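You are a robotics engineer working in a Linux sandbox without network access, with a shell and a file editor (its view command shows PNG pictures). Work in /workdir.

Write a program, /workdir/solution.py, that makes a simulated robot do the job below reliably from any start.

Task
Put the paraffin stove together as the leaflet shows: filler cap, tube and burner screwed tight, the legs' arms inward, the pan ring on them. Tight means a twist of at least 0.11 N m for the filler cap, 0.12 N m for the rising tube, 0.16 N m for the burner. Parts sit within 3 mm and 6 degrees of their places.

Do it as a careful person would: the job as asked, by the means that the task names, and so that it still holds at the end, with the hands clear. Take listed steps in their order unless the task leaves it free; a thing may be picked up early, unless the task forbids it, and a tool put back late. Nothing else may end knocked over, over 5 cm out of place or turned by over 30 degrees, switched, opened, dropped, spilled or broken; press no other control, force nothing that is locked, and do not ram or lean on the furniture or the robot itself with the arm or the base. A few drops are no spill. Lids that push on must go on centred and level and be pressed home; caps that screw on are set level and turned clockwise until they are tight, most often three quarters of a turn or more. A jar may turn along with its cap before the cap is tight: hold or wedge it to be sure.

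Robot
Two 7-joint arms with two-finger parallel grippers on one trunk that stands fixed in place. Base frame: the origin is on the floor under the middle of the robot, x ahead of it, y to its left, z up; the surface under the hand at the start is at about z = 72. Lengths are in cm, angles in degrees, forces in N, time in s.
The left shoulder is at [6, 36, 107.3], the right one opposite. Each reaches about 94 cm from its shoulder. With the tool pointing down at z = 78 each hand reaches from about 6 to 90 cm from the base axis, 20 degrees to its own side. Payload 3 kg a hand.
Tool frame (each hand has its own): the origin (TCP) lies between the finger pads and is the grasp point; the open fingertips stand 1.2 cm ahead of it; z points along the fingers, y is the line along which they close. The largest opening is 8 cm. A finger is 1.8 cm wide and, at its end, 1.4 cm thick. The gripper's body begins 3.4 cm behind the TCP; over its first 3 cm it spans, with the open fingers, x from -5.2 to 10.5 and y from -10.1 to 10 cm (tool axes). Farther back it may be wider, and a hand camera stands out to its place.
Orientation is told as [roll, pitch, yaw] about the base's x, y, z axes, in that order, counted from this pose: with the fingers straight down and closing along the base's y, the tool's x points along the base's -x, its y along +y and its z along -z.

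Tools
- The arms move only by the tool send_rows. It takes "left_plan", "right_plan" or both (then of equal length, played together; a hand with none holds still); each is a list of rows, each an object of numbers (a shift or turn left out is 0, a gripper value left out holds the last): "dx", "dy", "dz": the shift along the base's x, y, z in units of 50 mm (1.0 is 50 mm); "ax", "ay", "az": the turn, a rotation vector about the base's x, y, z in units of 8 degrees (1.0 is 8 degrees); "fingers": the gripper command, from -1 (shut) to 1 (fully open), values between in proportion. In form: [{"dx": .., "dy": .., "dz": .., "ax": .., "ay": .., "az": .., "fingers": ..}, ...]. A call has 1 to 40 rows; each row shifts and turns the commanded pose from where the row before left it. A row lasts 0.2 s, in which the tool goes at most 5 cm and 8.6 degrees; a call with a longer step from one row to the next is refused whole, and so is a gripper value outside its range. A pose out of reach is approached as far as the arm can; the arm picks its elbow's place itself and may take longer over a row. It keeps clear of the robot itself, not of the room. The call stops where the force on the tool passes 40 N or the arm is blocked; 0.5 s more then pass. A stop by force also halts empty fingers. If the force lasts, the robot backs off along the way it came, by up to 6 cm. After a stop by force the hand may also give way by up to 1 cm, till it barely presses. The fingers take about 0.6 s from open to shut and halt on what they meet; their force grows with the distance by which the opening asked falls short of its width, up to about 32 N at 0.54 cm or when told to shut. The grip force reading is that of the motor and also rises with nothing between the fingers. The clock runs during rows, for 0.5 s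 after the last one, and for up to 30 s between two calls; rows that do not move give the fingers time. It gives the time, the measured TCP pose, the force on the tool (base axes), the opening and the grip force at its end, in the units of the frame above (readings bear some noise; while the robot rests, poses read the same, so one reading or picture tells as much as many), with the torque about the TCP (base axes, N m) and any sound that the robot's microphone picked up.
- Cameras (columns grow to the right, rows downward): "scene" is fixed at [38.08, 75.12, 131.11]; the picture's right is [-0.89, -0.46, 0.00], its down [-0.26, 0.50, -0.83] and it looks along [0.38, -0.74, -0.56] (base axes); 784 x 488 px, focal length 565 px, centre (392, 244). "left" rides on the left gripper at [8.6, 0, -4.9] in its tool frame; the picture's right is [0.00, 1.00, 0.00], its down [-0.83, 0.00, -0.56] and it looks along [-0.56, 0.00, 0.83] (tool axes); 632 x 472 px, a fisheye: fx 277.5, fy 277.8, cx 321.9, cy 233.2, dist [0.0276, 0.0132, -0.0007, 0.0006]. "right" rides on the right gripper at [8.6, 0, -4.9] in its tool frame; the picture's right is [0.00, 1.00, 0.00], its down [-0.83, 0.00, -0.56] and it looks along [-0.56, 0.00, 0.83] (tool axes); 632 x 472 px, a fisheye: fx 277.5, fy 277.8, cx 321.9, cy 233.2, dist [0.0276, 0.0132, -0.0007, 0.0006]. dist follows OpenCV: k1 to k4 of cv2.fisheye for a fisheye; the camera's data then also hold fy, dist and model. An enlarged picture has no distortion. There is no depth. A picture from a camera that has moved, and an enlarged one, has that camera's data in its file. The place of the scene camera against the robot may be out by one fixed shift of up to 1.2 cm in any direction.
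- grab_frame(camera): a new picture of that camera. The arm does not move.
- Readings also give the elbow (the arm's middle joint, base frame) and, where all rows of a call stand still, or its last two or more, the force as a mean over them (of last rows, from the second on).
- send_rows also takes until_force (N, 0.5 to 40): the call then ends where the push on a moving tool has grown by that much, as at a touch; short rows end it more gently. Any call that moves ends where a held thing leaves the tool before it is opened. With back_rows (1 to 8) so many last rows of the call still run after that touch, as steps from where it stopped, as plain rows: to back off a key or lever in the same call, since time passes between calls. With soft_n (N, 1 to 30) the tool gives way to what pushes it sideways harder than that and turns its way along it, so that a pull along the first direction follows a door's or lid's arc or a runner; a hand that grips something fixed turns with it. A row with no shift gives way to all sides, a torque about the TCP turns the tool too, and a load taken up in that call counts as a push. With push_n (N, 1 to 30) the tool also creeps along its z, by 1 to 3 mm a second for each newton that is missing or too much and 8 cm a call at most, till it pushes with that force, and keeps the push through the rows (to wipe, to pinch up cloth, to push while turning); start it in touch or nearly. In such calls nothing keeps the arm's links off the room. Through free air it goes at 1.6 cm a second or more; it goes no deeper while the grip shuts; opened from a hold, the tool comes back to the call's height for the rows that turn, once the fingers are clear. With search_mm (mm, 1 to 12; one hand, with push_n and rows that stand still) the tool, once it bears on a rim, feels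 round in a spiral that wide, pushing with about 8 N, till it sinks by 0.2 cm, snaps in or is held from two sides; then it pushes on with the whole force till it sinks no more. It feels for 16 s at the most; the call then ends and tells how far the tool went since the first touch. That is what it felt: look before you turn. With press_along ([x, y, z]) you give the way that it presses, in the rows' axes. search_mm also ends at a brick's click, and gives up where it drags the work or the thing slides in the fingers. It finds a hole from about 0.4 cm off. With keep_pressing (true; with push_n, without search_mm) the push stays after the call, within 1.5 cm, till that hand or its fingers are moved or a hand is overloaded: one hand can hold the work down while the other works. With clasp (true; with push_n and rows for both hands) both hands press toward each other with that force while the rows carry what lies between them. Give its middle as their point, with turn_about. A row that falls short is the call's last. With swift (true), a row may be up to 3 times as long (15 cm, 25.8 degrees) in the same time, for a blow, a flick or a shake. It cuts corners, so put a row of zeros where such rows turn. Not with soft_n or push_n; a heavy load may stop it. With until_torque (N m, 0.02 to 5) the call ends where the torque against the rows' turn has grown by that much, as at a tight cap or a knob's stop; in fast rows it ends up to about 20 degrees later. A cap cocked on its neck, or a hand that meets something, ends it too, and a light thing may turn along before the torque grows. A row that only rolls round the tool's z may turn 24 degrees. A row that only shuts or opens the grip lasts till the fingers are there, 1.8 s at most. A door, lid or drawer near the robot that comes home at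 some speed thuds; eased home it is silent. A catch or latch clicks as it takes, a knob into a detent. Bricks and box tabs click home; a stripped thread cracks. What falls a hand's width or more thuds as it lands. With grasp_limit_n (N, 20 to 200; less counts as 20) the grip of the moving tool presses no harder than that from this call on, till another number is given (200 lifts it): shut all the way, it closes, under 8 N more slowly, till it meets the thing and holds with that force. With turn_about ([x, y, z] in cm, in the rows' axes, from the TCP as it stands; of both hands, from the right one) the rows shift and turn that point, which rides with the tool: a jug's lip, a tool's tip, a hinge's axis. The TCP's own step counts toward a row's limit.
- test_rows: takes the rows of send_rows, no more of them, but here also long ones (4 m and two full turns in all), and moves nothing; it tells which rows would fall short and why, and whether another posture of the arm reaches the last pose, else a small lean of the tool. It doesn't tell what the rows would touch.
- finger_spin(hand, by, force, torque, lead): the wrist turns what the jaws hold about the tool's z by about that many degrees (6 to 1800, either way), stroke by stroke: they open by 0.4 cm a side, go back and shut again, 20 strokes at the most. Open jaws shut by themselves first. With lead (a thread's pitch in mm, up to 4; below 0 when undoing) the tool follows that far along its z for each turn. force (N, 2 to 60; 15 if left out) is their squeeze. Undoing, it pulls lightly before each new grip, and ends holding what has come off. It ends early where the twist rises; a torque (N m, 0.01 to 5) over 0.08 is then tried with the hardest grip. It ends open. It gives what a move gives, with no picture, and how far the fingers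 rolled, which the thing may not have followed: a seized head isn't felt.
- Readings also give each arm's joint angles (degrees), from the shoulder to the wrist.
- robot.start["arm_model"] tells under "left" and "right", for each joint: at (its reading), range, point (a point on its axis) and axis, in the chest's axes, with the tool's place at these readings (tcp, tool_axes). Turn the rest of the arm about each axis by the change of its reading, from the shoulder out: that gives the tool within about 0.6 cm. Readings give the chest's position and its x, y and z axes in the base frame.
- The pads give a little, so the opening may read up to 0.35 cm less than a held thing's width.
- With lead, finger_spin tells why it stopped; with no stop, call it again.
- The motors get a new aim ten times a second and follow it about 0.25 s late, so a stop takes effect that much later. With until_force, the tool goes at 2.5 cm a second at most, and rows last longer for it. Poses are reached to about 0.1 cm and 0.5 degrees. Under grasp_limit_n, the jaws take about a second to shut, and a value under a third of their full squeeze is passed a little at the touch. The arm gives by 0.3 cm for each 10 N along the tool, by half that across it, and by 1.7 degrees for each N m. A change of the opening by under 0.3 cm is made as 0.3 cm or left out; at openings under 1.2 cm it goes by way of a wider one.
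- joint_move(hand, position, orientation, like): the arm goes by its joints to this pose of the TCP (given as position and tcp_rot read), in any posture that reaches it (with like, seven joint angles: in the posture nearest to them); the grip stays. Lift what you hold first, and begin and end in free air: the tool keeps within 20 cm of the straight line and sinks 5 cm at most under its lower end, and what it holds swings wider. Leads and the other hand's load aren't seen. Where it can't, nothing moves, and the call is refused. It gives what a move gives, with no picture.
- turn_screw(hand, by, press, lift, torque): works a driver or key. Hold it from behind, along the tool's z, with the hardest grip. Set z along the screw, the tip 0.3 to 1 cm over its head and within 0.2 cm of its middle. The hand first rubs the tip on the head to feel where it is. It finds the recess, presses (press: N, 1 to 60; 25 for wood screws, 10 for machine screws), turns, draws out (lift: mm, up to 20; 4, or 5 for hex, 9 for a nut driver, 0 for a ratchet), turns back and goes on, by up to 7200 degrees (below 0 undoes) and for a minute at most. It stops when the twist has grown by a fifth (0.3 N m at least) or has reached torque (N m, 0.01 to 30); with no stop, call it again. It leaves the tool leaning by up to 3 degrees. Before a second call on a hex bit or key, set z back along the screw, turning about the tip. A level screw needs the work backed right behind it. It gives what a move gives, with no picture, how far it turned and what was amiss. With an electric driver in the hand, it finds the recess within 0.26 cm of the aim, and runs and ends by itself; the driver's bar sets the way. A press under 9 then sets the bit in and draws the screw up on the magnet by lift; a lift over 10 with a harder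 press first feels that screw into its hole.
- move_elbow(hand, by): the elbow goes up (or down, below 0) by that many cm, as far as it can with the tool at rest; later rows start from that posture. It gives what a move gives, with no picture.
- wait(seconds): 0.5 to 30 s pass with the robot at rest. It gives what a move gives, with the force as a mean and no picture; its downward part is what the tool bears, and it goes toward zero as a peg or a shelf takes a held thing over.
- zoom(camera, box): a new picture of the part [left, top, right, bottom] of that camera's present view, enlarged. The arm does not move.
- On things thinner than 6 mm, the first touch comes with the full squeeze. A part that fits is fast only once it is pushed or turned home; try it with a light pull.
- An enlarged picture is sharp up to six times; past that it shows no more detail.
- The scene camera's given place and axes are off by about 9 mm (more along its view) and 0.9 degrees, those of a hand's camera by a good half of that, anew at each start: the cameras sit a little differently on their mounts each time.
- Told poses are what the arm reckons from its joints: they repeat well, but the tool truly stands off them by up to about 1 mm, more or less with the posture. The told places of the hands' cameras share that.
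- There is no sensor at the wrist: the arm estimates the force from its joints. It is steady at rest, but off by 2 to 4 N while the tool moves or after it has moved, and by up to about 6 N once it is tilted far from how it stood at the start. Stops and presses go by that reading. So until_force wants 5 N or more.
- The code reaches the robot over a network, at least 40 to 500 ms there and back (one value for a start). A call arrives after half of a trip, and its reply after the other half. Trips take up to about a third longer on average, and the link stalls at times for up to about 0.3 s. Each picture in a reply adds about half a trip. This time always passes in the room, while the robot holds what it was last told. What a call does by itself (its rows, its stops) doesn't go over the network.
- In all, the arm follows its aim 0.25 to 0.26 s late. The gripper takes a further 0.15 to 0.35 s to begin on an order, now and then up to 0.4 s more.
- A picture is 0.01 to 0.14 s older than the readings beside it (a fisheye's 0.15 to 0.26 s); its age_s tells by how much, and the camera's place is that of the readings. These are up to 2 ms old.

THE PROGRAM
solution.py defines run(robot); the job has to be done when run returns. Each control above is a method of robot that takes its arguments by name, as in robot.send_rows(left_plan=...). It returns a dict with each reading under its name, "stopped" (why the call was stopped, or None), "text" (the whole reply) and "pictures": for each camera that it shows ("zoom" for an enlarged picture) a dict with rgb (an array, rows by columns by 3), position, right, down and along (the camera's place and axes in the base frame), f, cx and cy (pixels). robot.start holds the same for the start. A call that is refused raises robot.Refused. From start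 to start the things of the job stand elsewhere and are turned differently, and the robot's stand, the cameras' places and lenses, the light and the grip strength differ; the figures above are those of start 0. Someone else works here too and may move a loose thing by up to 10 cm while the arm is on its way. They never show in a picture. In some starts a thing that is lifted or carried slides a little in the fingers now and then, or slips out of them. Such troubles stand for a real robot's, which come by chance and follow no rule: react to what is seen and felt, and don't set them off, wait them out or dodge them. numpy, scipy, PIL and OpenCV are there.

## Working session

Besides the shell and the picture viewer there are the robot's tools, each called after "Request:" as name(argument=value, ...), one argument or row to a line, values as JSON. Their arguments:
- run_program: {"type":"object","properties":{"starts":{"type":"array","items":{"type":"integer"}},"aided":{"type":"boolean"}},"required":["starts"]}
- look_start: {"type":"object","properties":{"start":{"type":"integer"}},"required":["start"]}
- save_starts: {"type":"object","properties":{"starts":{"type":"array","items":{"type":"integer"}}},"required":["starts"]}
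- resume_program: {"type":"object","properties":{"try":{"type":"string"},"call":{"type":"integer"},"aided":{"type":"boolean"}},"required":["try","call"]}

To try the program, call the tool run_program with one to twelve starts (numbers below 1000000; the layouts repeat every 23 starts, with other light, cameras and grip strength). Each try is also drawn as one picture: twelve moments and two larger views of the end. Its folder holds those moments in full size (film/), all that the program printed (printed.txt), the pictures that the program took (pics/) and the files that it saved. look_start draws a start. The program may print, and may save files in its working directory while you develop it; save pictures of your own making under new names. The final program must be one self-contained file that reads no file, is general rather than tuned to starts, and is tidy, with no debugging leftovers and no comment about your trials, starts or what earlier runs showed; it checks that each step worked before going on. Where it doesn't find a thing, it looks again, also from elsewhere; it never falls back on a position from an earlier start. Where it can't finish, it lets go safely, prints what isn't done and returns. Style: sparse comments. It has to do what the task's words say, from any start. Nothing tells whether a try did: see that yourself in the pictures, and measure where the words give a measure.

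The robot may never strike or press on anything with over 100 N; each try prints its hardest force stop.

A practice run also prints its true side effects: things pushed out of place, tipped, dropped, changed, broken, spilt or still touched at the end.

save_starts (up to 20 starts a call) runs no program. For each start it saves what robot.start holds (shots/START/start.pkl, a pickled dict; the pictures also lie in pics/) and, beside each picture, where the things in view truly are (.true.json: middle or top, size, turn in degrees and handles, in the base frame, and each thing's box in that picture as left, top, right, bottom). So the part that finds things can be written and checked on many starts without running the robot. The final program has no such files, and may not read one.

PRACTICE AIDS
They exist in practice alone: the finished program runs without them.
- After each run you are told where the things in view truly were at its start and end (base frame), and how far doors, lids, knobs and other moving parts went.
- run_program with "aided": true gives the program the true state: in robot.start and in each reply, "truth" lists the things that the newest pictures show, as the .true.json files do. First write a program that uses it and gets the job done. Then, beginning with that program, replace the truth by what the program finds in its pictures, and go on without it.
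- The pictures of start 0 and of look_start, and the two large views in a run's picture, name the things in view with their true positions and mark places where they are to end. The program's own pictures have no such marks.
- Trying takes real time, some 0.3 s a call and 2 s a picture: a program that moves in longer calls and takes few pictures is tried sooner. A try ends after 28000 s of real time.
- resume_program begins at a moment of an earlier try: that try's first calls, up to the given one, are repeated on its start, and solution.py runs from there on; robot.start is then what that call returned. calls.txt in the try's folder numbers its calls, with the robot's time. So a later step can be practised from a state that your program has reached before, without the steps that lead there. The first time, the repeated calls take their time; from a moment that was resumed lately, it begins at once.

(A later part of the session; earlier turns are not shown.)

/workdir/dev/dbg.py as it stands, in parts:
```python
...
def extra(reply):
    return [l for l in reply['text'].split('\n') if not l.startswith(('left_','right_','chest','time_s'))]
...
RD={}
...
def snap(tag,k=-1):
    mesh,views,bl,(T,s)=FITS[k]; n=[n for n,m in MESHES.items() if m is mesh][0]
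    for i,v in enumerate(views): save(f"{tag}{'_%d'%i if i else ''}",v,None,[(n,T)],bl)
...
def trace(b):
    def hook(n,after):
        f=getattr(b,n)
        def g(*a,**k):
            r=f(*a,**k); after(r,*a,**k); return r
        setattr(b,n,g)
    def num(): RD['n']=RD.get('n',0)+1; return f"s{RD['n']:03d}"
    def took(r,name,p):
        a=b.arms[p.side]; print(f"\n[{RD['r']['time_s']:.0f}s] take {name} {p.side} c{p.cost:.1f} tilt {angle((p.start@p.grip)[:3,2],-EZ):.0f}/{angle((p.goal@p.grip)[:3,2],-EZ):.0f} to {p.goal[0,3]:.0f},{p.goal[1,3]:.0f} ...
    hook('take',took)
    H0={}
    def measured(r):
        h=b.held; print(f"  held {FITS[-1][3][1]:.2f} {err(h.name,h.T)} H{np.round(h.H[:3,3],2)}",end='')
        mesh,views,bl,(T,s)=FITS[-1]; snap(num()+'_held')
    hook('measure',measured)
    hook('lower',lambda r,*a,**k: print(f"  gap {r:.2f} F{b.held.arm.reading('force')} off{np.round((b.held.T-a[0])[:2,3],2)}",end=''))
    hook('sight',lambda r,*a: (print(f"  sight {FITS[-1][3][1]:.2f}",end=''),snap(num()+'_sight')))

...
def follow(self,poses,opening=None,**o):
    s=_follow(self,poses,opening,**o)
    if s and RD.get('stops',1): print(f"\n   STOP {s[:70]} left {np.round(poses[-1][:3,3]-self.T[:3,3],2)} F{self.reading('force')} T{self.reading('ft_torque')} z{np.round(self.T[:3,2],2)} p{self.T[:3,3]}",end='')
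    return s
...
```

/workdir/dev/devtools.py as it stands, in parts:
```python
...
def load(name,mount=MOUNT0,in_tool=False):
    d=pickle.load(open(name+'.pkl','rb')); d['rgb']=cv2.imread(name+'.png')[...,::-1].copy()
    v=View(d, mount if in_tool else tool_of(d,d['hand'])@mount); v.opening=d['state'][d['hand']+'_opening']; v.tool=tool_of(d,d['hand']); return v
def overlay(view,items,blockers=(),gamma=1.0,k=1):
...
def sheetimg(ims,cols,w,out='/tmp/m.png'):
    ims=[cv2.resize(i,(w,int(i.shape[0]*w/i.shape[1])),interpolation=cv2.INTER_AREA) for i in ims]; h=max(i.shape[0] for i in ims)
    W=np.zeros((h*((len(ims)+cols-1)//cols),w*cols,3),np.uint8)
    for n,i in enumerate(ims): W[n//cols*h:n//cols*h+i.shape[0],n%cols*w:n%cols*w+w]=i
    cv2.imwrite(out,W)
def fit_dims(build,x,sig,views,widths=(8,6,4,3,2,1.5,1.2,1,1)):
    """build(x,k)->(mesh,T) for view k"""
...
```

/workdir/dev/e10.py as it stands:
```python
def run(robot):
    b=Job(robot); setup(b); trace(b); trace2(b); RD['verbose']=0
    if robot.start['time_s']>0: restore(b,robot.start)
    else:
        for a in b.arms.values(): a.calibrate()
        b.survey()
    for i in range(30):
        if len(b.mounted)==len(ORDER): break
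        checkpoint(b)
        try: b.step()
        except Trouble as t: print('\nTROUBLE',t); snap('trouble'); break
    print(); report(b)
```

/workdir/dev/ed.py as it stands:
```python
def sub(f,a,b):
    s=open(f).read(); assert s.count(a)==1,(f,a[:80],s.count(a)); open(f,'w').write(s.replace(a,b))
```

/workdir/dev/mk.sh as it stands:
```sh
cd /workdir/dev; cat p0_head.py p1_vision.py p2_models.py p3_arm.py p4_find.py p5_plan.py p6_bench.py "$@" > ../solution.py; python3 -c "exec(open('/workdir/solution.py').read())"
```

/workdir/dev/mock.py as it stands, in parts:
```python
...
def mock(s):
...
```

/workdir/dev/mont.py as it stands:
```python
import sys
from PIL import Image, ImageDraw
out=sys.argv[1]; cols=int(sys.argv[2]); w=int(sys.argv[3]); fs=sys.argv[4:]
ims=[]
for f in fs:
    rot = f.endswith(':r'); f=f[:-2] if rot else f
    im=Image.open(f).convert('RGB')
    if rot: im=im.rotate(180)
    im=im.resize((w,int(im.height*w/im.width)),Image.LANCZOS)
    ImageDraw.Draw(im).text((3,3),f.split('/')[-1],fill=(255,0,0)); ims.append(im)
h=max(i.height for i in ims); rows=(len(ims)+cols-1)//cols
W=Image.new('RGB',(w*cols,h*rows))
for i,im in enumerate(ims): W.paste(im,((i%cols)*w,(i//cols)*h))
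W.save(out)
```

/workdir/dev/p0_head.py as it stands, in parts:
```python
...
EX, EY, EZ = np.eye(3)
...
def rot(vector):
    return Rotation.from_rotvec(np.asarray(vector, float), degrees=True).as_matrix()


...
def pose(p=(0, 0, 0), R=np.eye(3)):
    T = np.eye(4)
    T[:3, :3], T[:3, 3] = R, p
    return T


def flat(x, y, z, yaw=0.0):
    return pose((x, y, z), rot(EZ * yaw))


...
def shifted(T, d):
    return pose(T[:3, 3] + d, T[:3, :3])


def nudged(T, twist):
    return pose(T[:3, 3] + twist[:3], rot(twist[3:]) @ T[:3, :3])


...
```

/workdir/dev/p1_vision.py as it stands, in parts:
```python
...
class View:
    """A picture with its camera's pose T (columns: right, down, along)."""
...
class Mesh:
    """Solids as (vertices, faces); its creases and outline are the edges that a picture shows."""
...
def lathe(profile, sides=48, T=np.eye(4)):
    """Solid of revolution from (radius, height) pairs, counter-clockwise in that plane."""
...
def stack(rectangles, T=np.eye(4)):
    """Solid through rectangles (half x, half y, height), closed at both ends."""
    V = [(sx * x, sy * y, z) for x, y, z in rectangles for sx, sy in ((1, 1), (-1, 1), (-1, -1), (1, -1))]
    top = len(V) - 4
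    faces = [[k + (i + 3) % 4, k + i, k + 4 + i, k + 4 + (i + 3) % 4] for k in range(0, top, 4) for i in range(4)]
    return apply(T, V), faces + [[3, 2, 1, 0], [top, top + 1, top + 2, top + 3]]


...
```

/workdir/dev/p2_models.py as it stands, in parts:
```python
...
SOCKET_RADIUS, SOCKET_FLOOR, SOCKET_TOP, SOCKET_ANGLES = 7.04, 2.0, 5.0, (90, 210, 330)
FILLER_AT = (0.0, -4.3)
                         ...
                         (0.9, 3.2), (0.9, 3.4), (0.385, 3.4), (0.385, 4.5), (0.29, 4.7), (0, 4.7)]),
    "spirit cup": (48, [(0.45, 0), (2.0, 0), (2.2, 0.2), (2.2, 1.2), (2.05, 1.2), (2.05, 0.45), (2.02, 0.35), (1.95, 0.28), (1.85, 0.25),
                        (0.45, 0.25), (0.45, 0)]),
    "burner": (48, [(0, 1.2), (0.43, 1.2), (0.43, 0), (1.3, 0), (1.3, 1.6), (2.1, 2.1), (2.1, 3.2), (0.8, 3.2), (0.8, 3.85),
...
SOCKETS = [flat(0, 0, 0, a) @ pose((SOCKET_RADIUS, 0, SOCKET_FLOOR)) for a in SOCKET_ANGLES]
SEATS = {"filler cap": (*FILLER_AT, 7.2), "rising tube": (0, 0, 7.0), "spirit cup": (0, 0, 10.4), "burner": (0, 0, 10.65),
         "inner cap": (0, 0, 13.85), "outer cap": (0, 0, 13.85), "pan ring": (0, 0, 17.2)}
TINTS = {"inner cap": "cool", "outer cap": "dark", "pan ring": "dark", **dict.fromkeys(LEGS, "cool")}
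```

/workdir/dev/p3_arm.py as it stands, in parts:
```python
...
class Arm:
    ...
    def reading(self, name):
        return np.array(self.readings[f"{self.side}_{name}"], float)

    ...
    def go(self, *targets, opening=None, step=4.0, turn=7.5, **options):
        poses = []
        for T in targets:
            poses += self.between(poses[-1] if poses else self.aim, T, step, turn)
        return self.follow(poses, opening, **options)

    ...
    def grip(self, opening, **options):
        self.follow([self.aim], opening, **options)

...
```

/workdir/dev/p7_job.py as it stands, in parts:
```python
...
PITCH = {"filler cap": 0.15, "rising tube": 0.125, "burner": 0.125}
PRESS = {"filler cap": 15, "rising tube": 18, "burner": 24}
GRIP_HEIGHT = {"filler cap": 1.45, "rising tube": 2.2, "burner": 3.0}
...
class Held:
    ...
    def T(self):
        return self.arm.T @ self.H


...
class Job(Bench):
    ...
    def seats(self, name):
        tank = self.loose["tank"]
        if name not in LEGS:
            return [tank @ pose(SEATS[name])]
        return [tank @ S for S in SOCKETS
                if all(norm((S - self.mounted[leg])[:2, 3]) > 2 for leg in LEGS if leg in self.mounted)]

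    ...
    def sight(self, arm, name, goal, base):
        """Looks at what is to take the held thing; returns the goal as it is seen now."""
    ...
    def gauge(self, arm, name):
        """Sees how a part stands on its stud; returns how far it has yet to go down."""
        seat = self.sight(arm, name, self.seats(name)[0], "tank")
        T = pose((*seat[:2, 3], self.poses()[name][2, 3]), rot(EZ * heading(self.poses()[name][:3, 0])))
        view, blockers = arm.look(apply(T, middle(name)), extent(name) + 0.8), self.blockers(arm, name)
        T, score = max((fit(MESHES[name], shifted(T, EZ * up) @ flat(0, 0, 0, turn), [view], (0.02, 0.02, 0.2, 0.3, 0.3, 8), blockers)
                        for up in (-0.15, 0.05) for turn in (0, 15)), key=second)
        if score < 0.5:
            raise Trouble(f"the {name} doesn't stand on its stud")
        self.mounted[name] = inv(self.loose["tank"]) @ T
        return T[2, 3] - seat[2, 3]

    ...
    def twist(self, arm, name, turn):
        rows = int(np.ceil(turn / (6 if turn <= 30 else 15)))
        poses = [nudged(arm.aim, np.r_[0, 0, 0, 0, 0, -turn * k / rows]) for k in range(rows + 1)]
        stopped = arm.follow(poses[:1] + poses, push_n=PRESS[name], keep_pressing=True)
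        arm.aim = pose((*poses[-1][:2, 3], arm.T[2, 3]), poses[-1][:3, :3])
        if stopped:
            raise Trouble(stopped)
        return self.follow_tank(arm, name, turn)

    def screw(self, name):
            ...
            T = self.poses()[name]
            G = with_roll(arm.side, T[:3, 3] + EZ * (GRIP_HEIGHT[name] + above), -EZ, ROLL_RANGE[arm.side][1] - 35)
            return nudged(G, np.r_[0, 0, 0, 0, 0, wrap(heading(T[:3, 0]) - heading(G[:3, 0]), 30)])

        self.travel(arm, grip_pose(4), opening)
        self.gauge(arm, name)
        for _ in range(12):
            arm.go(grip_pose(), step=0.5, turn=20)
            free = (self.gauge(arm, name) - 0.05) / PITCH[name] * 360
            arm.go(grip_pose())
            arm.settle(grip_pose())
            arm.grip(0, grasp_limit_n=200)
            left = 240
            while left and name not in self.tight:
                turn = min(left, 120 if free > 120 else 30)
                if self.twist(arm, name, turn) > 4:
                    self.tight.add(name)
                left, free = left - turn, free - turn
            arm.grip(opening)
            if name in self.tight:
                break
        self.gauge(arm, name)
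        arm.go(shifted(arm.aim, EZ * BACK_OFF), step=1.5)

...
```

View /tmp/m.png

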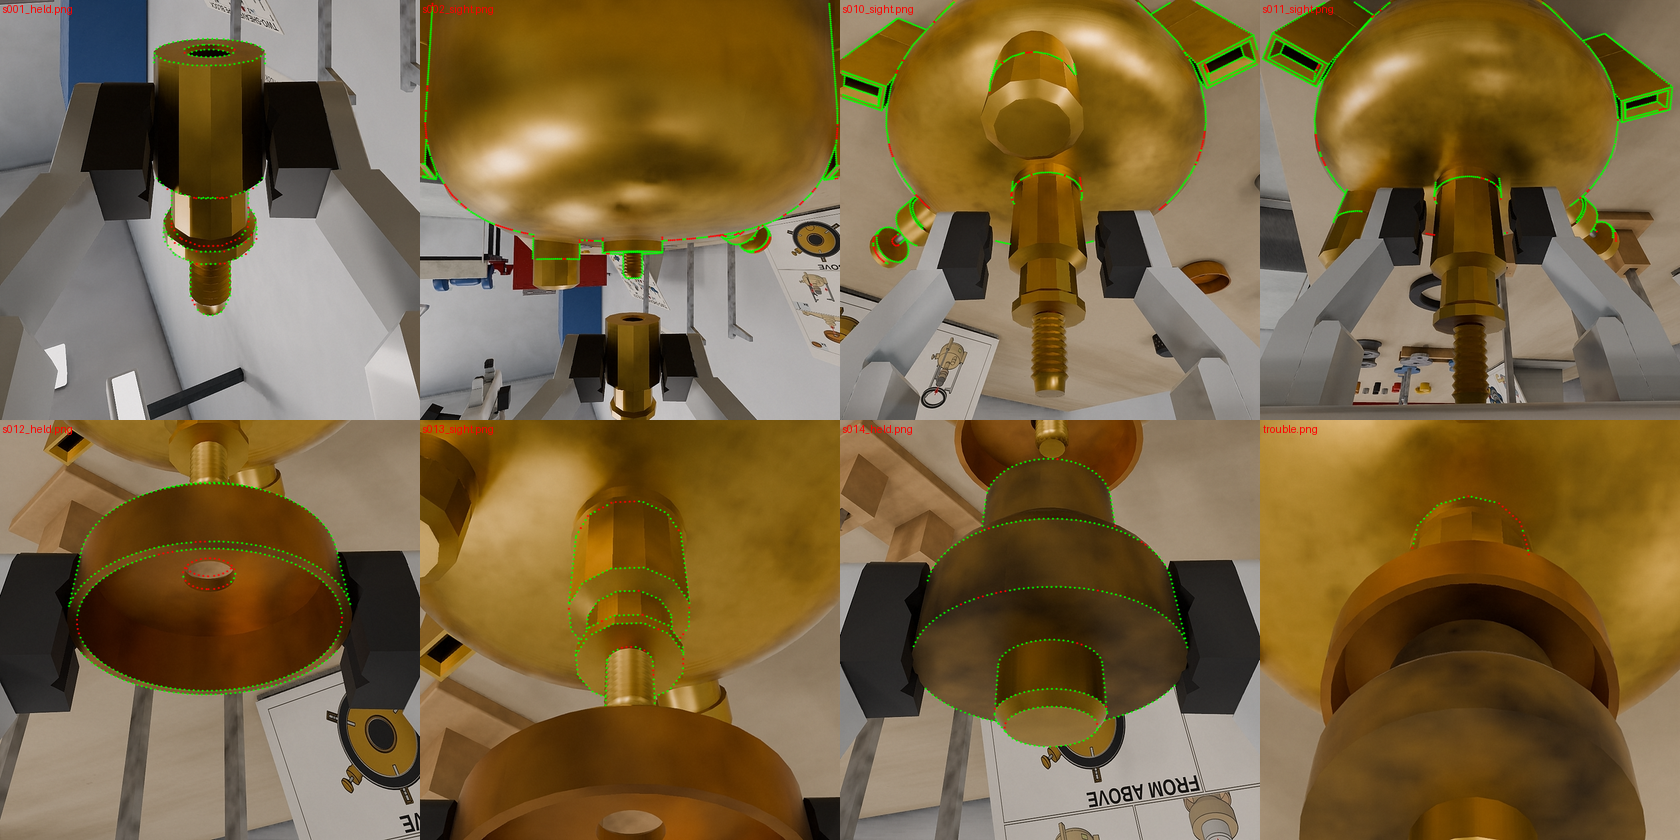

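```bash
cd /workdir/dev && python3 - <<'EOF'
exec(open('ed.py').read())
sub('p2_models.py','(2.05, 0.45), (2.02, 0.35), (1.95, 0.28), (1.85, 0.25),\n                        (0.45, 0.25)','(2.05, 0.5), (2.02, 0.4), (1.95, 0.33), (1.85, 0.3),\n                        (0.45, 0.3)')
sub('p2_models.py','"burner": (0, 0, 10.65),\n         "inner cap": (0, 0, 13.85), "outer cap": (0, 0, 13.85)','"burner": (0, 0, 10.7),\n         "inner cap": (0, 0, 13.9), "outer cap": (0, 0, 13.9)')
sub('p7_job.py','PRESS = {"filler cap": 15, "rising tube": 18, "burner": 24}','PRESS = {"filler cap": 12, "rising tube": 10, "burner": 14}')
sub('p7_job.py','push_n=PRESS[name], keep_pressing=True)','push_n=PRESS[name])')
sub('p7_job.py','''            arm.grip(opening)
            if name in self.tight:''','''            print(" F", arm.reading("force"), arm.reading("ft_torque")[2], end="")
            arm.go(shifted(arm.aim, EZ * 0.03 * max(arm.reading("force")[2] - 2, 0)))
            print(" F", arm.reading("force"), arm.T[2, 3], end="")
            arm.grip(opening)
            print(" F", arm.reading("force"), arm.reading("ft_torque")[2], arm.T[2, 3], end="")
            if name in self.tight:''')
sub('p7_job.py','''self.sight(arm, name, self.seats(name)[0], "tank")''','''self.sight(arm, None, self.seats(name)[0], "tank")''')
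sub('p7_job.py','(self.gauge(arm, name) - 0.05)','(self.gauge(arm, name) - 0.06)')
sub('dbg.py',"    if s and RD.get('stops',1)","    if self.readings.get('text') and any(w in self.readings['text'] for w in ('sound','hear','click','crack','thud')): print('\\n   SOUND',[l for l in extra(self.readings)],end='')\n    if s and RD.get('stops',1)")
sub('dbg.py',"""print(f"  sight {FITS[-1][3][1]:.2f}",end=''),snap(num()+'_sight'))""","""print(f"  sight {FITS[-1][3][1]:.2f}",end=''),a[1] and snap(num()+'_sight'))""")
EOF
sh mk.sh p7_job.py dbg.py e10.py; ls ../runs/016_start7/ck*; tail -22 ../runs/016_start7/calls.txt | tr '\n' ';'
```

```text
../runs/016_start7/ck_231.2.pkl
../runs/016_start7/ck_279.2.pkl
../runs/016_start7/ck_437.4.pkl
../runs/016_start7/ck_475.6.pkl
../runs/016_start7/ck_517.2.pkl
315 487.3 s zoom;316 489.4 s send_rows;317 491.6 s send_rows;318 492.7 s send_rows;319 493.8 s send_rows;320 495.8 s send_rows;321 497.2 s send_rows;322 499.1 s send_rows;323 502.5 s send_rows;324 502.9 s zoom;325 503.6 s zoom;326 505.7 s send_rows;327 506.7 s send_rows;328 507.8 s send_rows;329 508.8 s send_rows;330 512.3 s send_rows;331 514.4 s send_rows;332 515.6 s send_rows;333 517.2 s send_rows;334 520.1 s send_rows;335 521.1 s send_rows;336 521.5 s zoom;
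```

Request:
resume_program(
  try="016_start7",
  call=333,
  aided=true,
)

```text
start 7: the program ran to its end; ended at 935 s after 270 calls; force stops 3, the hardest at 47 N; side effects: none; picture: runs/017_start7/film.png
truly, at the start (base frame, cm): stove tank middle [72.4, 8.8, 76.0], turned -27.0 degrees; stove leg middle [71.4, -7.9, 80.8], turned -78.0 degrees; stove leg middle [76.8, -6.7, 80.8], turned -78.0 degrees; stove leg middle [82.2, -5.6, 80.8], turned -78.0 degrees; pan ring middle [72.1, -25.9, 72.4], turned 118.0 degrees; spirit cup middle [69.2, 30.6, 72.6], turned 67.0 degrees; inner burner cap middle [58.9, 22.1, 72.6], turned 179.0 degrees; outer burner cap middle [81.1, 43.7, 72.9], turned -12.0 degrees; filler cap middle [72.4, 40.5, 72.7], turned 168.0 degrees; rising tube middle [76.5, 27.4, 73.1], turned 82.0 degrees; burner middle [63.3, 39.7, 74.0], turned -34.0 degrees; leg holder middle [77.3, -8.1, 73.8], turned -78.0 degrees
truly, at the end (base frame, cm): stove tank middle [66.3, 4.5, 76.0], turned -89.0 degrees; stove leg middle [71.1, 5.5, 82.0], turned 1.0 degrees; stove leg middle [62.8, 0.4, 82.0], turned -119.0 degrees; stove leg middle [77.3, -6.7, 80.8], turned -78.0 degrees; pan ring middle [72.1, -25.9, 72.4], turned 118.0 degrees; spirit cup middle [65.4, 5.1, 83.0], turned -108.0 degrees; inner burner cap middle [65.5, 5.1, 86.6], turned 166.0 degrees; outer burner cap middle [65.5, 5.2, 86.8], turned -40.0 degrees; filler cap middle [61.2, 5.1, 79.9], turned 78.0 degrees; rising tube middle [65.5, 5.2, 81.4], turned 61.0 degrees; burner middle [65.5, 5.2, 84.7], turned -111.0 degrees; sheave middle [61.5, -56.5, 72.8], turned -90.0 degrees; sheave middle [61.5, -66.5, 72.8], turned -90.0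 degrees; middle plate middle [72.0, -59.3, 73.6], turned -90.0 degrees
T0.21[y-55 foot82.9 t0 r-122] |120 a0 q0.58 z85.87 T0.09[y-55 foot82.9 t0 r118] F [-2.6  2.1 13. ] 0.09 F [-2.8  1.9  7.8] 85.87 F [-0.6  0.9  1.3] 0.14 85.87  sight 0.81
   gauge 0.218 [y-55 foot82.9 t0 r118] |120 a0 q0.59 z85.83 T0.23[y-55 foot82.8 t0 r-2] |120 a0 q0.57 z85.80 T0.00[y-55 foot82.8 t0 r-122] F [-6.7  3.8 14. ] 0.0 F [-4.1  1.9  6.9] 85.8 F [-0.8  2.6  1.9] -0.02 85.8  sight 0.82
   gauge 0.069 [y-55 foot82.8 t0 r-122] |30 a0 q0.63 z85.76 T0.20[y-55 foot82.8 t0 r-151] |30 a-0 q0.53 z85.76 T0.07[y-55 foot82.8 t0 r178] |30 a0 q0.55 z85.75 T0.19[y-55 foot82.8 t0 r148] |30 a-0 q0.52 z85.74 T0.11[y-55 foot82.7 t0 r118] |30 a-0 q0.56 z85.71 T0.21[y-55 foot82.7 t0 r88] |30 a0 q0.54 z85.69 T0.27[y-55 foot82.7 t0 r58] |30 a0 q0.54 z85.69 T0.25[y-55 foot82.7 t0 r28] |30 a3 q0.72 z85.66 T0.24[y-59 foot82.7 t0 r7] F [-4.7  3.  14.1] 0.24 F [-3.3  1.5  7.3] 85.66 F [0.2 1.4 2.2] 0.24 85.65  sight 0.81
   gauge -0.013 [y-59 foot82.7 t0 r7] |30 a3 q0.64 z85.70 T0.51[y-62 foot82.7 t0 r-19] |30 a27 q0.65 z85.68 T0.48[y-89 foot82.7 t0 r-22] F [-1.   0.8 13.7] 0.48 F [ 1.4 -1.2  7.1] 85.68 F [-0.5  1.   0.7] 0.06 85.67  sight 0.80
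   gauge -0.038 [y-89 foot82.7 t0 r-22]
[711s] take inner cap left c2.3 tilt 0/0 to 65,5 True w2.39  held 0.91 e(-0,-0,-0) H[0.09 0.   1.35]  sight 0.80  gap -0.02 F[-0.4  3.   3. ] off[0.03 0.01]
[751s] take outer cap left c2.3 tilt 10/10 to 65,5 True w3.44  held 0.70 e(0,0,-0) H[0.34 0.   1.58]  sight 0.75  gap -0.05 F[-0.3  1.8  4.6] off[-0.01  0.07]
[794s] take third leg left c1.3 tilt 10/10 to 73,5 True w0.4  held 0.94 e(-1,-0,0)y1 H[ 2.48 -0.01 14.33]  sight 0.78  gap -0.02 F[-1.   2.1  5.5] off[ 0.   -0.02]
[846s] take second leg right c1.7 tilt 26/26 to 62,-1 True w0.38  held 0.95 e(-1,-1,0)y-1 H[ 6.55  0.01 13.1 ]  sight 0.58
   STOP stopped in row 30 (right hand): the force on the tool changed by as mu left [ 0.01 -0.08 -0.16] F[-2.4  2.7 -1.1] T[-0.13 -0.4   0.07] z[ 0.21  0.39 -0.9 ] p[62.13 -0.77 88.7 ]  gap -0.03 F[-2.4  2.7 -1.1] off[-0.04  0.03]
[889s] take first leg right c4.4 tilt 44/42 to 77,-8 True w1.01  held 0.92 e(-0,1,1)y-0 H[8.03 0.01 9.01]  sight 0.73  gap 0.02 F[-0.8 -0.2  5.6] off[ 0.09 -0.02]
[920s] take first leg right c2.0 tilt 0/0 to 62,11 False w1.99
TROUBLE there is no way to take the first leg

tank e(1,1,1)y0; holder ; pan e(1,-1,0); first e(266,98,-100)y179; filler e(0,1,0); rising e(0,1,0); spirit e(0,1,1); burner e(0,0,0); inner e(0,2,0); outer e(-0,1,0); third e(0,-2,1)y0; second e(-0,-0,1)y0
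```

View /workdir/runs/017_start7/film.png

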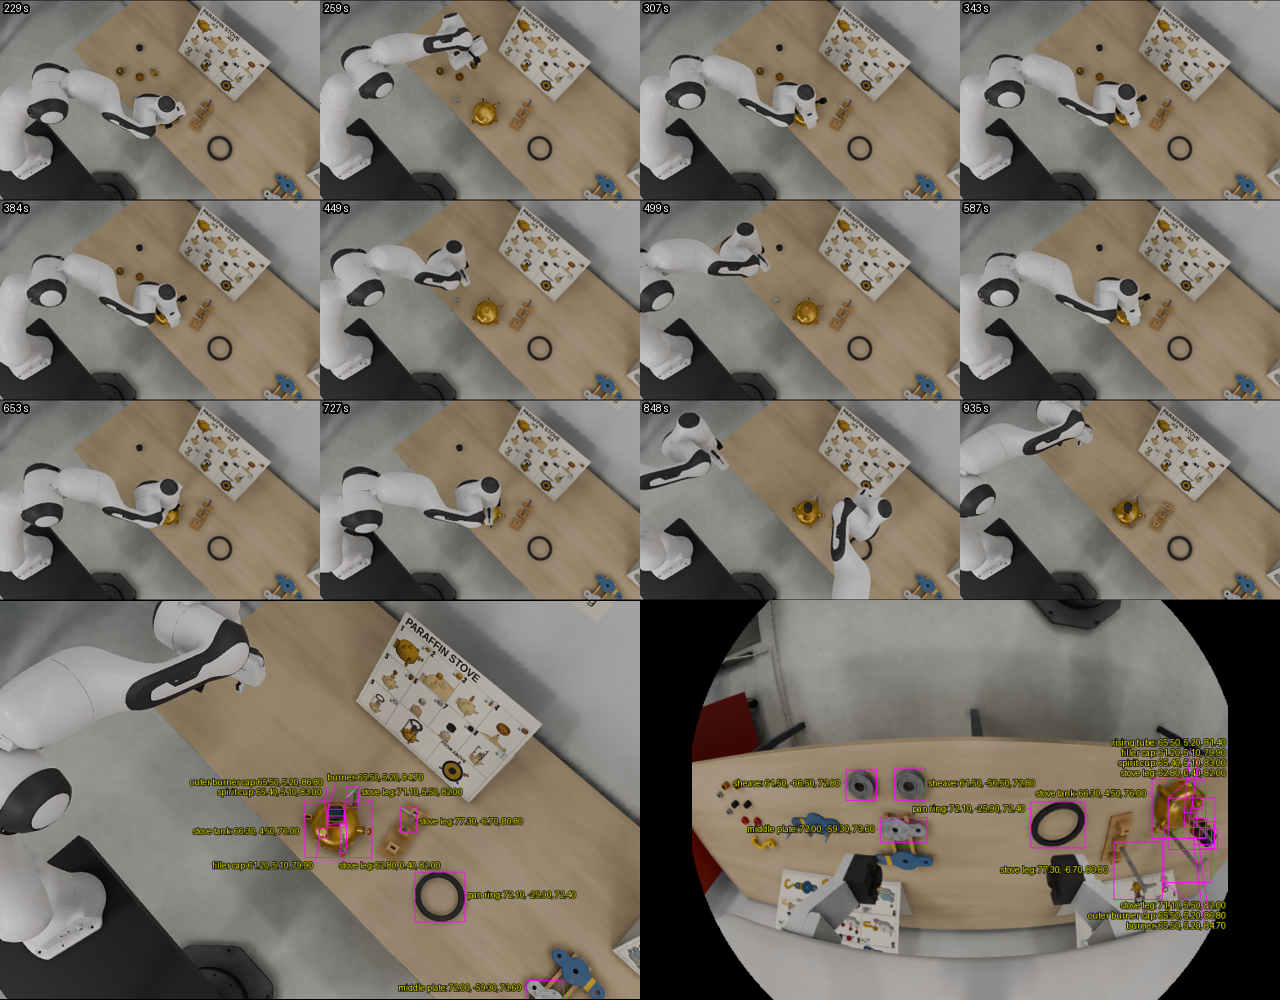

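```bash
cd /workdir/runs/017_start7 && ls *.png ck* | tr '\n' ' '; ls pics | tail -16 | tr '\n' ' '; tail -32 calls.txt | tr '\n' ';'; cd /workdir/dev; python3 mont.py /tmp/m.png 4 420 $(ls ../runs/017_start7/s0*.png | tail -11) ../runs/017_start7/trouble.png
```

```text
ck_517.2.pkl ck_691.2.pkl ck_730.0.pkl ck_772.2.pkl ck_816.9.pkl ck_868.9.pkl ck_908.8.pkl ck_920.4.pkl ck_931.1.pkl film.png s001_held.png s002_sight.png s003_held.png s004_sight.png s005_held.png s005_held_1.png s006_sight.png s007_held.png s007_held_1.png s008_sight.png s009_held.png s009_held_1.png s010_sight.png trouble.png 640_zoom.json 640_zoom.png 641_zoom.json 641_zoom.png 642_zoom.json 642_zoom.png 651_zoom.json 651_zoom.png 654_zoom.json 654_zoom.png 655_zoom.json 655_zoom.png 660_zoom.json 660_zoom.png 661_zoom.json 661_zoom.png 572 880.4 s zoom;573 882.4 s send_rows;574 884.7 s send_rows;575 885.7 s send_rows;576 886.8 s send_rows;577 887.8 s send_rows;578 889.2 s send_rows;579 891.3 s send_rows;580 892.4 s send_rows;581 893.8 s send_rows;582 894.1 s zoom;583 894.6 s zoom;584 895.7 s zoom;585 897.8 s send_rows;586 898.9 s send_rows;587 905.7 s send_rows;588 907.1 s send_rows;589 908.8 s send_rows;590 909.2 s test_rows;591 911.5 s send_rows;592 914.1 s send_rows;593 914.4 s zoom;594 919.0 s send_rows;595 920.4 s send_rows;596 920.7 s zoom;597 921.2 s zoom;598 923.3 s send_rows;599 927.8 s send_rows;600 928.8 s send_rows;601 931.1 s send_rows;602 931.4 s zoom;603 934.2 s zoom;
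```

View /tmp/m.png

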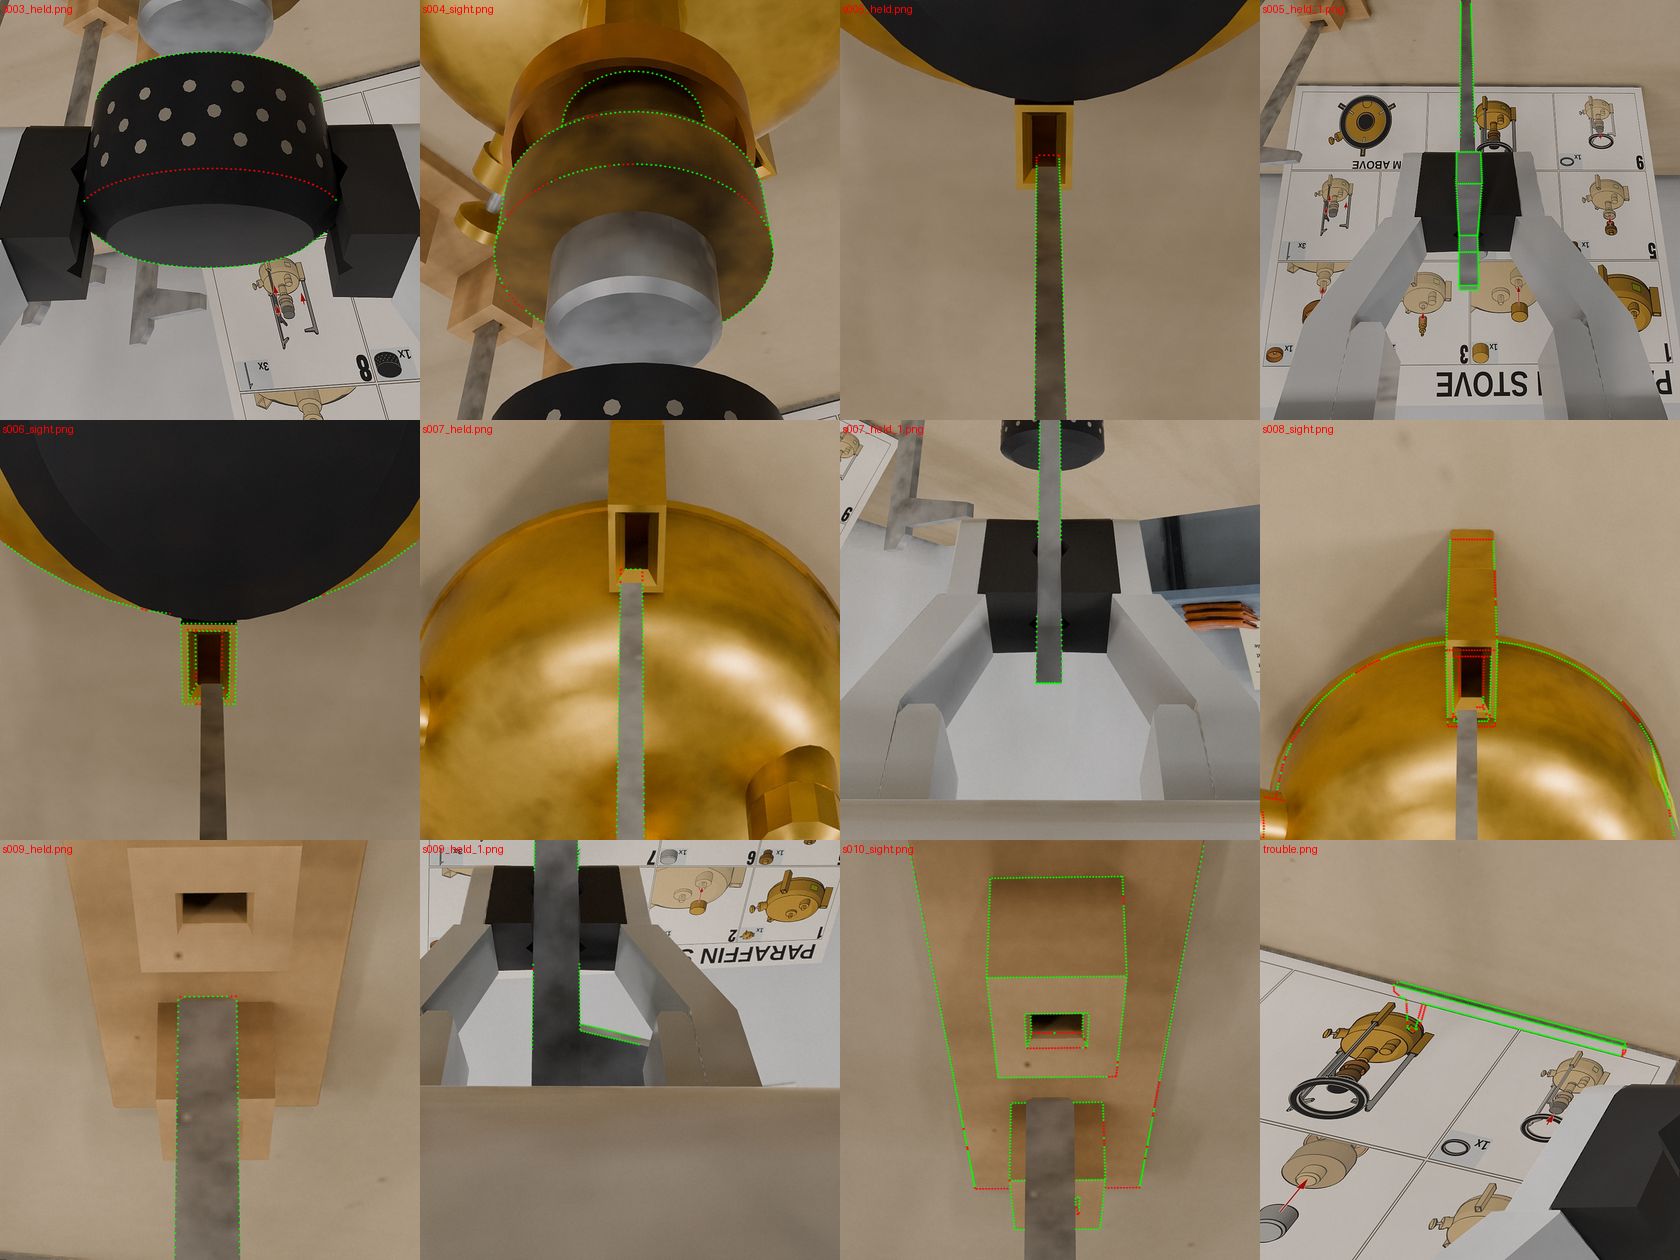

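```bash
cd /workdir/dev; P=../runs/017_start7/pics; python3 mont.py /tmp/m.png 4 420 $P/651_zoom.png $P/654_zoom.png $P/655_zoom.png $P/660_zoom.png; cat $P/660_zoom.json | tr -d ' \n' | cut -c1-600; echo; cat devtools.py | head -30
```

```text
{"position":[58.46,39.01,111.49],"right":[-0.3406,0.9402,0.0002],"down":[0.8841,0.3202,0.3404],"along":[0.32,0.1161,-0.9403],"f":322.7,"cx":320.5,"cy":311.2,"age_s":0.244}

import pickle, sys, os, glob, json
exec(open('/workdir/dev/p0_head.py').read()); exec(open('/workdir/dev/p1_vision.py').read())
np.set_printoptions(precision=3,suppress=True,linewidth=170)
M0=np.array([[0,1,0],[-.8271,0,-.5621],[-.5621,0,.8271]]).T
U,_,W=np.linalg.svd(M0); M0=U@W
MOUNT0=nudged(np.eye(4),np.array([-.02,-.028,0,.059,0,-.109]))@pose([8.693,-0.134,-4.893],M0@rot([.74,0,.134]))
def tool_of(d,h): 
    s=d['state']; return pose(s[h+'_position'],Rotation.from_euler('xyz',s[h+'_tcp_rot'],degrees=True).as_matrix()@DOWN)
def load(name,mount=MOUNT0,in_tool=False):
    d=pickle.load(open(name+'.pkl','rb')); d['rgb']=cv2.imread(name+'.png')[...,::-1].copy()
    v=View(d, mount if in_tool else tool_of(d,d['hand'])@mount); v.opening=d['state'][d['hand']+'_opening']; v.tool=tool_of(d,d['hand']); return v
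def overlay(view,items,blockers=(),gamma=1.0,k=1):
    im=(255*(view.rgb[...,::-1]/255.)**gamma).astype(np.uint8).copy()
    if k!=1: im=cv2.resize(im,None,fx=k,fy=k,interpolation=cv2.INTER_CUBIC)
    for mesh,T in items:
        p=Probe(mesh,T,view,3,blockers)
        if not len(p.P): continue
        st,pl=p.peaks(); q=(st*np.exp(-.5*(pl/1.5)**2)).max(1)
        for uv,s in zip(p.uv,q):
            cv2.circle(im,tuple(np.rint(((uv+.5)*k-.5)*16).astype(int)),14,(0,255,0) if s>.4 else (0,0,255),-1,cv2.LINE_AA,4)
    return im
def sheetimg(ims,cols,w,out='/tmp/m.png'):
    ims=[cv2.resize(i,(w,int(i.shape[0]*w/i.shape[1])),interpolation=cv2.INTER_AREA) for i in ims]; h=max(i.shape[0] for i in ims)
    W=np.zeros((h*((len(ims)+cols-1)//cols),w*cols,3),np.uint8)
    for n,i in enumerate(ims): W[n//cols*h:n//cols*h+i.shape[0],n%cols*w:n%cols*w+w]=i
    cv2.imwrite(out,W)
def fit_dims(build,x,sig,views,widths=(8,6,4,3,2,1.5,1.2,1,1)):
    """build(x,k)->(mesh,T) for view k"""
    x=np.array(x,float); x0=x.copy(); sig=np.array(sig,float)
    for width in widths:
```

View /tmp/m.png

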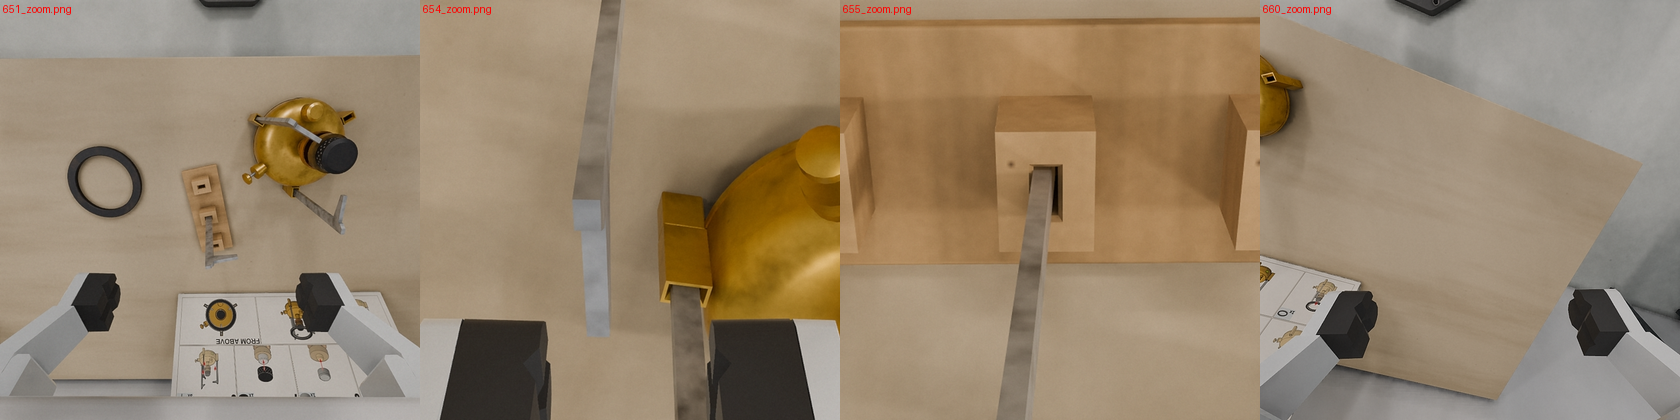

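```bash
cd /workdir/dev; cat > rp.py <<'EOF'
exec(open('/workdir/dev/mock.py').read())
import pickle
_d=open('/workdir/dev/devtools.py').read(); exec(_d[_d.index('def overlay'):])
def lv(f):
    d=pickle.load(open(f if f.endswith('.pkl') else f+'.pkl','rb')); v=View(d,d['T']); v.items=d['items']; return v
EOF
sed -n '/def fit_dims/,$p' devtools.py; cat > /tmp/a.py <<'EOF'
exec(open('/workdir/dev/rp.py').read())
a=lv('../runs/017_start7/s008_sight'); b=lv('../runs/016_start7/s002_sight'); c=lv('../runs/016_start7/s010_sight')
sheetimg([a.rgb[150:500,100:560,::-1],b.rgb[:,:,::-1][100:450,:460],c.rgb[:350,172:,::-1]],3,600)
EOF
python3 /tmp/a.py
```

```text
def fit_dims(build,x,sig,views,widths=(8,6,4,3,2,1.5,1.2,1,1)):
    """build(x,k)->(mesh,T) for view k"""
    x=np.array(x,float); x0=x.copy(); sig=np.array(sig,float)
    for width in widths:
        J=[];S=[];PL=[]
        for k,v in enumerate(views):
            m,T=build(x,k); p=Probe(m,T,v,int(2.5*width)+3)
            cols=[]
            for i in range(len(x)):
                if sig[i]<1e-4: cols.append(np.zeros(len(p.P))); continue
                xx=x.copy(); xx[i]+=1e-3; m2,T2=build(xx,k); cols.append(p.offsets(p.points(apply(T2,m2.V)))/1e-3)
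            J.append(np.stack(cols,1)); s,pl=p.peaks(); S.append(s); PL.append(pl)
        J,S,PL=map(np.concatenate,(J,S,PL)); d=np.zeros(len(x)); r=np.arange(len(J)); sg=np.maximum(sig,1e-5)
        for it in range(4):
            miss=PL-(J@d)[:,None]; pull=S*np.exp(-.5*(miss/width)**2); b=pull.argmax(1); w=pull[r,b]/width**2
            H=(J.T*w)@J+np.diag(sg**-2); d=np.linalg.solve(H,(J.T*w)@PL[r,b]-(x-x0)*sg**-2)
        x+=d
    return x,(S*np.exp(-.5*(miss/1.5)**2)).max(1).mean(),np.sqrt(np.diag(np.linalg.inv(H)))
def ray(v,uv):
    q=np.r_[(np.array(uv,float)-v.centre)/v.f,1]; return unit(v.T[:3,:3]@q)
def tri(views,uvs):
    A=np.zeros((3,3)); b=np.zeros(3)
    for v,uv in zip(views,uvs):
        r=ray(v,uv); Q=np.eye(3)-np.outer(r,r); A+=Q; b+=Q@v.eye
    return np.linalg.solve(A,b)
def onplane(v,uv,p,n):
    r=ray(v,uv); return v.eye+r*((np.array(p)-v.eye)@n)/(r@n)
def load2(name):
    d=pickle.load(open(name+'.pkl','rb')); v=View(d,d['T']); v.tool=d.get('tool'); v.opening=d.get('opening'); v.items=d.get('items'); return v
```

View /tmp/m.png

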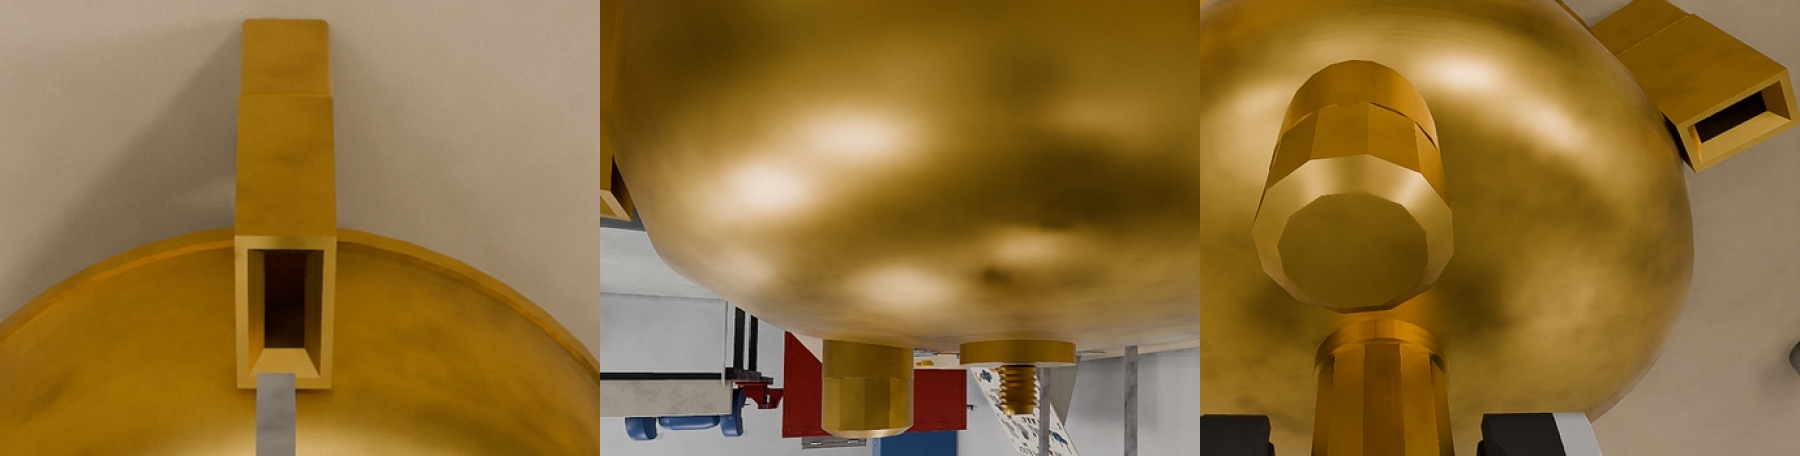

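```bash
cd /workdir/dev; grep -h -A12 '"stove tank"' ../shots/0/pics/*scene.true.json | tr -d ' \n' | cut -c1-300; echo; cat > /tmp/a.py <<'EOF'
exec(open('/workdir/dev/rp.py').read())
fs=['017_start7/s008_sight','016_start7/s002_sight','016_start7/s010_sight','016_start7/s003_sight','014_start7/s002_sight','014_start7/s003_sight']
fs+=[f[len('../runs/'):-4] for f in sorted(glob.glob('../runs/012_start7/s*_tank.pkl'))[:2]]
vs=[lv('../runs/'+f) for f in fs]
Ts=[v.items[0][1] for v in vs]; Ts[0]=shifted(Ts[0],Ts[0][:3,:3]@rot(EZ*330)@np.array([.15,0,0]))
names='rimR rimlo rimhi wallR a b cz top sx sy step'.split()
def mk(p):
    rimR,lo,hi,wall,a,b,cz,top,sx,sy,step=p
    dome=[(wall-a+a*np.cos(t),cz+b*np.sin(t)) for t in np.linspace(0,1.3,7)]
    pump = [(0, 0), (0.9, 0), (0.9, 1.25), (1.04, 1.25), (1.04, 2.06), (0.2, 2.06), (0.2, 3.2), (0.9, 3.34), (0.9, 3.55), (0, 3.8)]
    socket = [(sx-step, sy-step, 0), (sx, sy, SOCKET_TOP), (0.72, 0.42, SOCKET_TOP), (0.57, 0.27, 4.7)]
    return Mesh(lathe([(0,lo),(rimR,lo),(rimR,hi),(wall,hi+.12)]+dome+[(0,top)]),
        lathe([(0, 6), (1.2, 6), (1.2, 7.0), (0.385, 7.0), (0.385, 7.85), (0.29, 8.0), (0, 8.0)], 24),
        lathe([(0, 5.3), (1.1, 5.3), (1.1, 7.2), (0.48, 7.2), (0.48, 7.92), (0.4, 8.1), (0, 8.1)], 24, pose((*FILLER_AT, 0))),
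        lathe(pump, 20, flat(0, 0, 0, 30) @ pose((5.6, 0, 4.65), rot((0, 68, 0)))),
        *[stack(socket, flat(0, 0, 0, a) @ pose((SOCKET_RADIUS, 0, 0))) for a in SOCKET_ANGLES])
mk=functools.lru_cache(64)(mk); n=len(names)
def build(x,k): d=x[n+4*k:n+4*k+4]; return mk(tuple(x[:n])),nudged(Ts[k],np.r_[d[:3],0,0,d[3]])
x=np.r_[6.3,1.2,1.7,6.2,1.6,1.76,4.31,6.5,.85,.55,.02,np.zeros(4*len(vs))]
sig=np.r_[.1,.2,.2,.05,.3,.3,.3,.2,.02,.02,.02,np.tile([.1,.1,.04,.5],len(vs))]
x,q,sd=fit_dims(build,x,sig,vs,(5,4,3,2,1.5,1.2,1))
print(q,{k:(round(a,3),round(b,3)) for k,a,b in zip(names,x,sd)}); print(x[n:].reshape(-1,4))
sheetimg([overlay(v,[build(x,k)]) for k,v in enumerate(vs)],4,450)
EOF
time python3 /tmp/a.py
```

```text
{"time_s":0.0,"things":[{"name":"stovetank","centre":[78.4,7.0,76.0],"size":[15.5,14.1,8.1],"yaw":-3.0,"tilt":0,"foot_top_z":[72.0,80.1],"box":[321,218,423,294]},{"name":"stoveleg","centre":[64.7,-5.0,80.8],"size":[3.9,0.4,16.0],"yaw":-119.0,"tilt":2,"foot_top_z":[72.8,88.8],"box":[473,171,487,239]}

0.7005746396134976 {'rimR': (np.float64(6.263), np.float64(0.002)), 'rimlo': (np.float64(1.555), np.float64(0.007)), 'rimhi': (np.float64(1.578), np.float64(0.039)), 'wallR': (np.float64(6.191), np.float64(0.001)), 'a': (np.float64(1.743), np.float64(0.02)), 'b': (np.float64(1.996), np.float64(0.01)), 'cz': (np.float64(4.274), np.float64(0.01)), 'top': (np.float64(6.5), np.float64(0.2)), 'sx': (np.float64(0.856), np.float64(0.001)), 'sy': (np.float64(0.554), np.float64(0.001)), 'step': (np.float64(0.036), np.float64(0.002))}
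[[ 0.01 -0.09  0.02 -0.41]
 [ 0.   -0.01  0.    0.04]
 [-0.   -0.    0.   -0.  ]
 [-0.01 -0.01  0.02 -0.02]
 [-0.    0.    0.   -0.01]
 [-0.01 -0.    0.01  0.01]
 [-0.    0.   -0.    0.  ]
 [-0.01 -0.   -0.   -0.01]]
real	0m4.253s
user	0m6.452s
sys	0m0.100s
```

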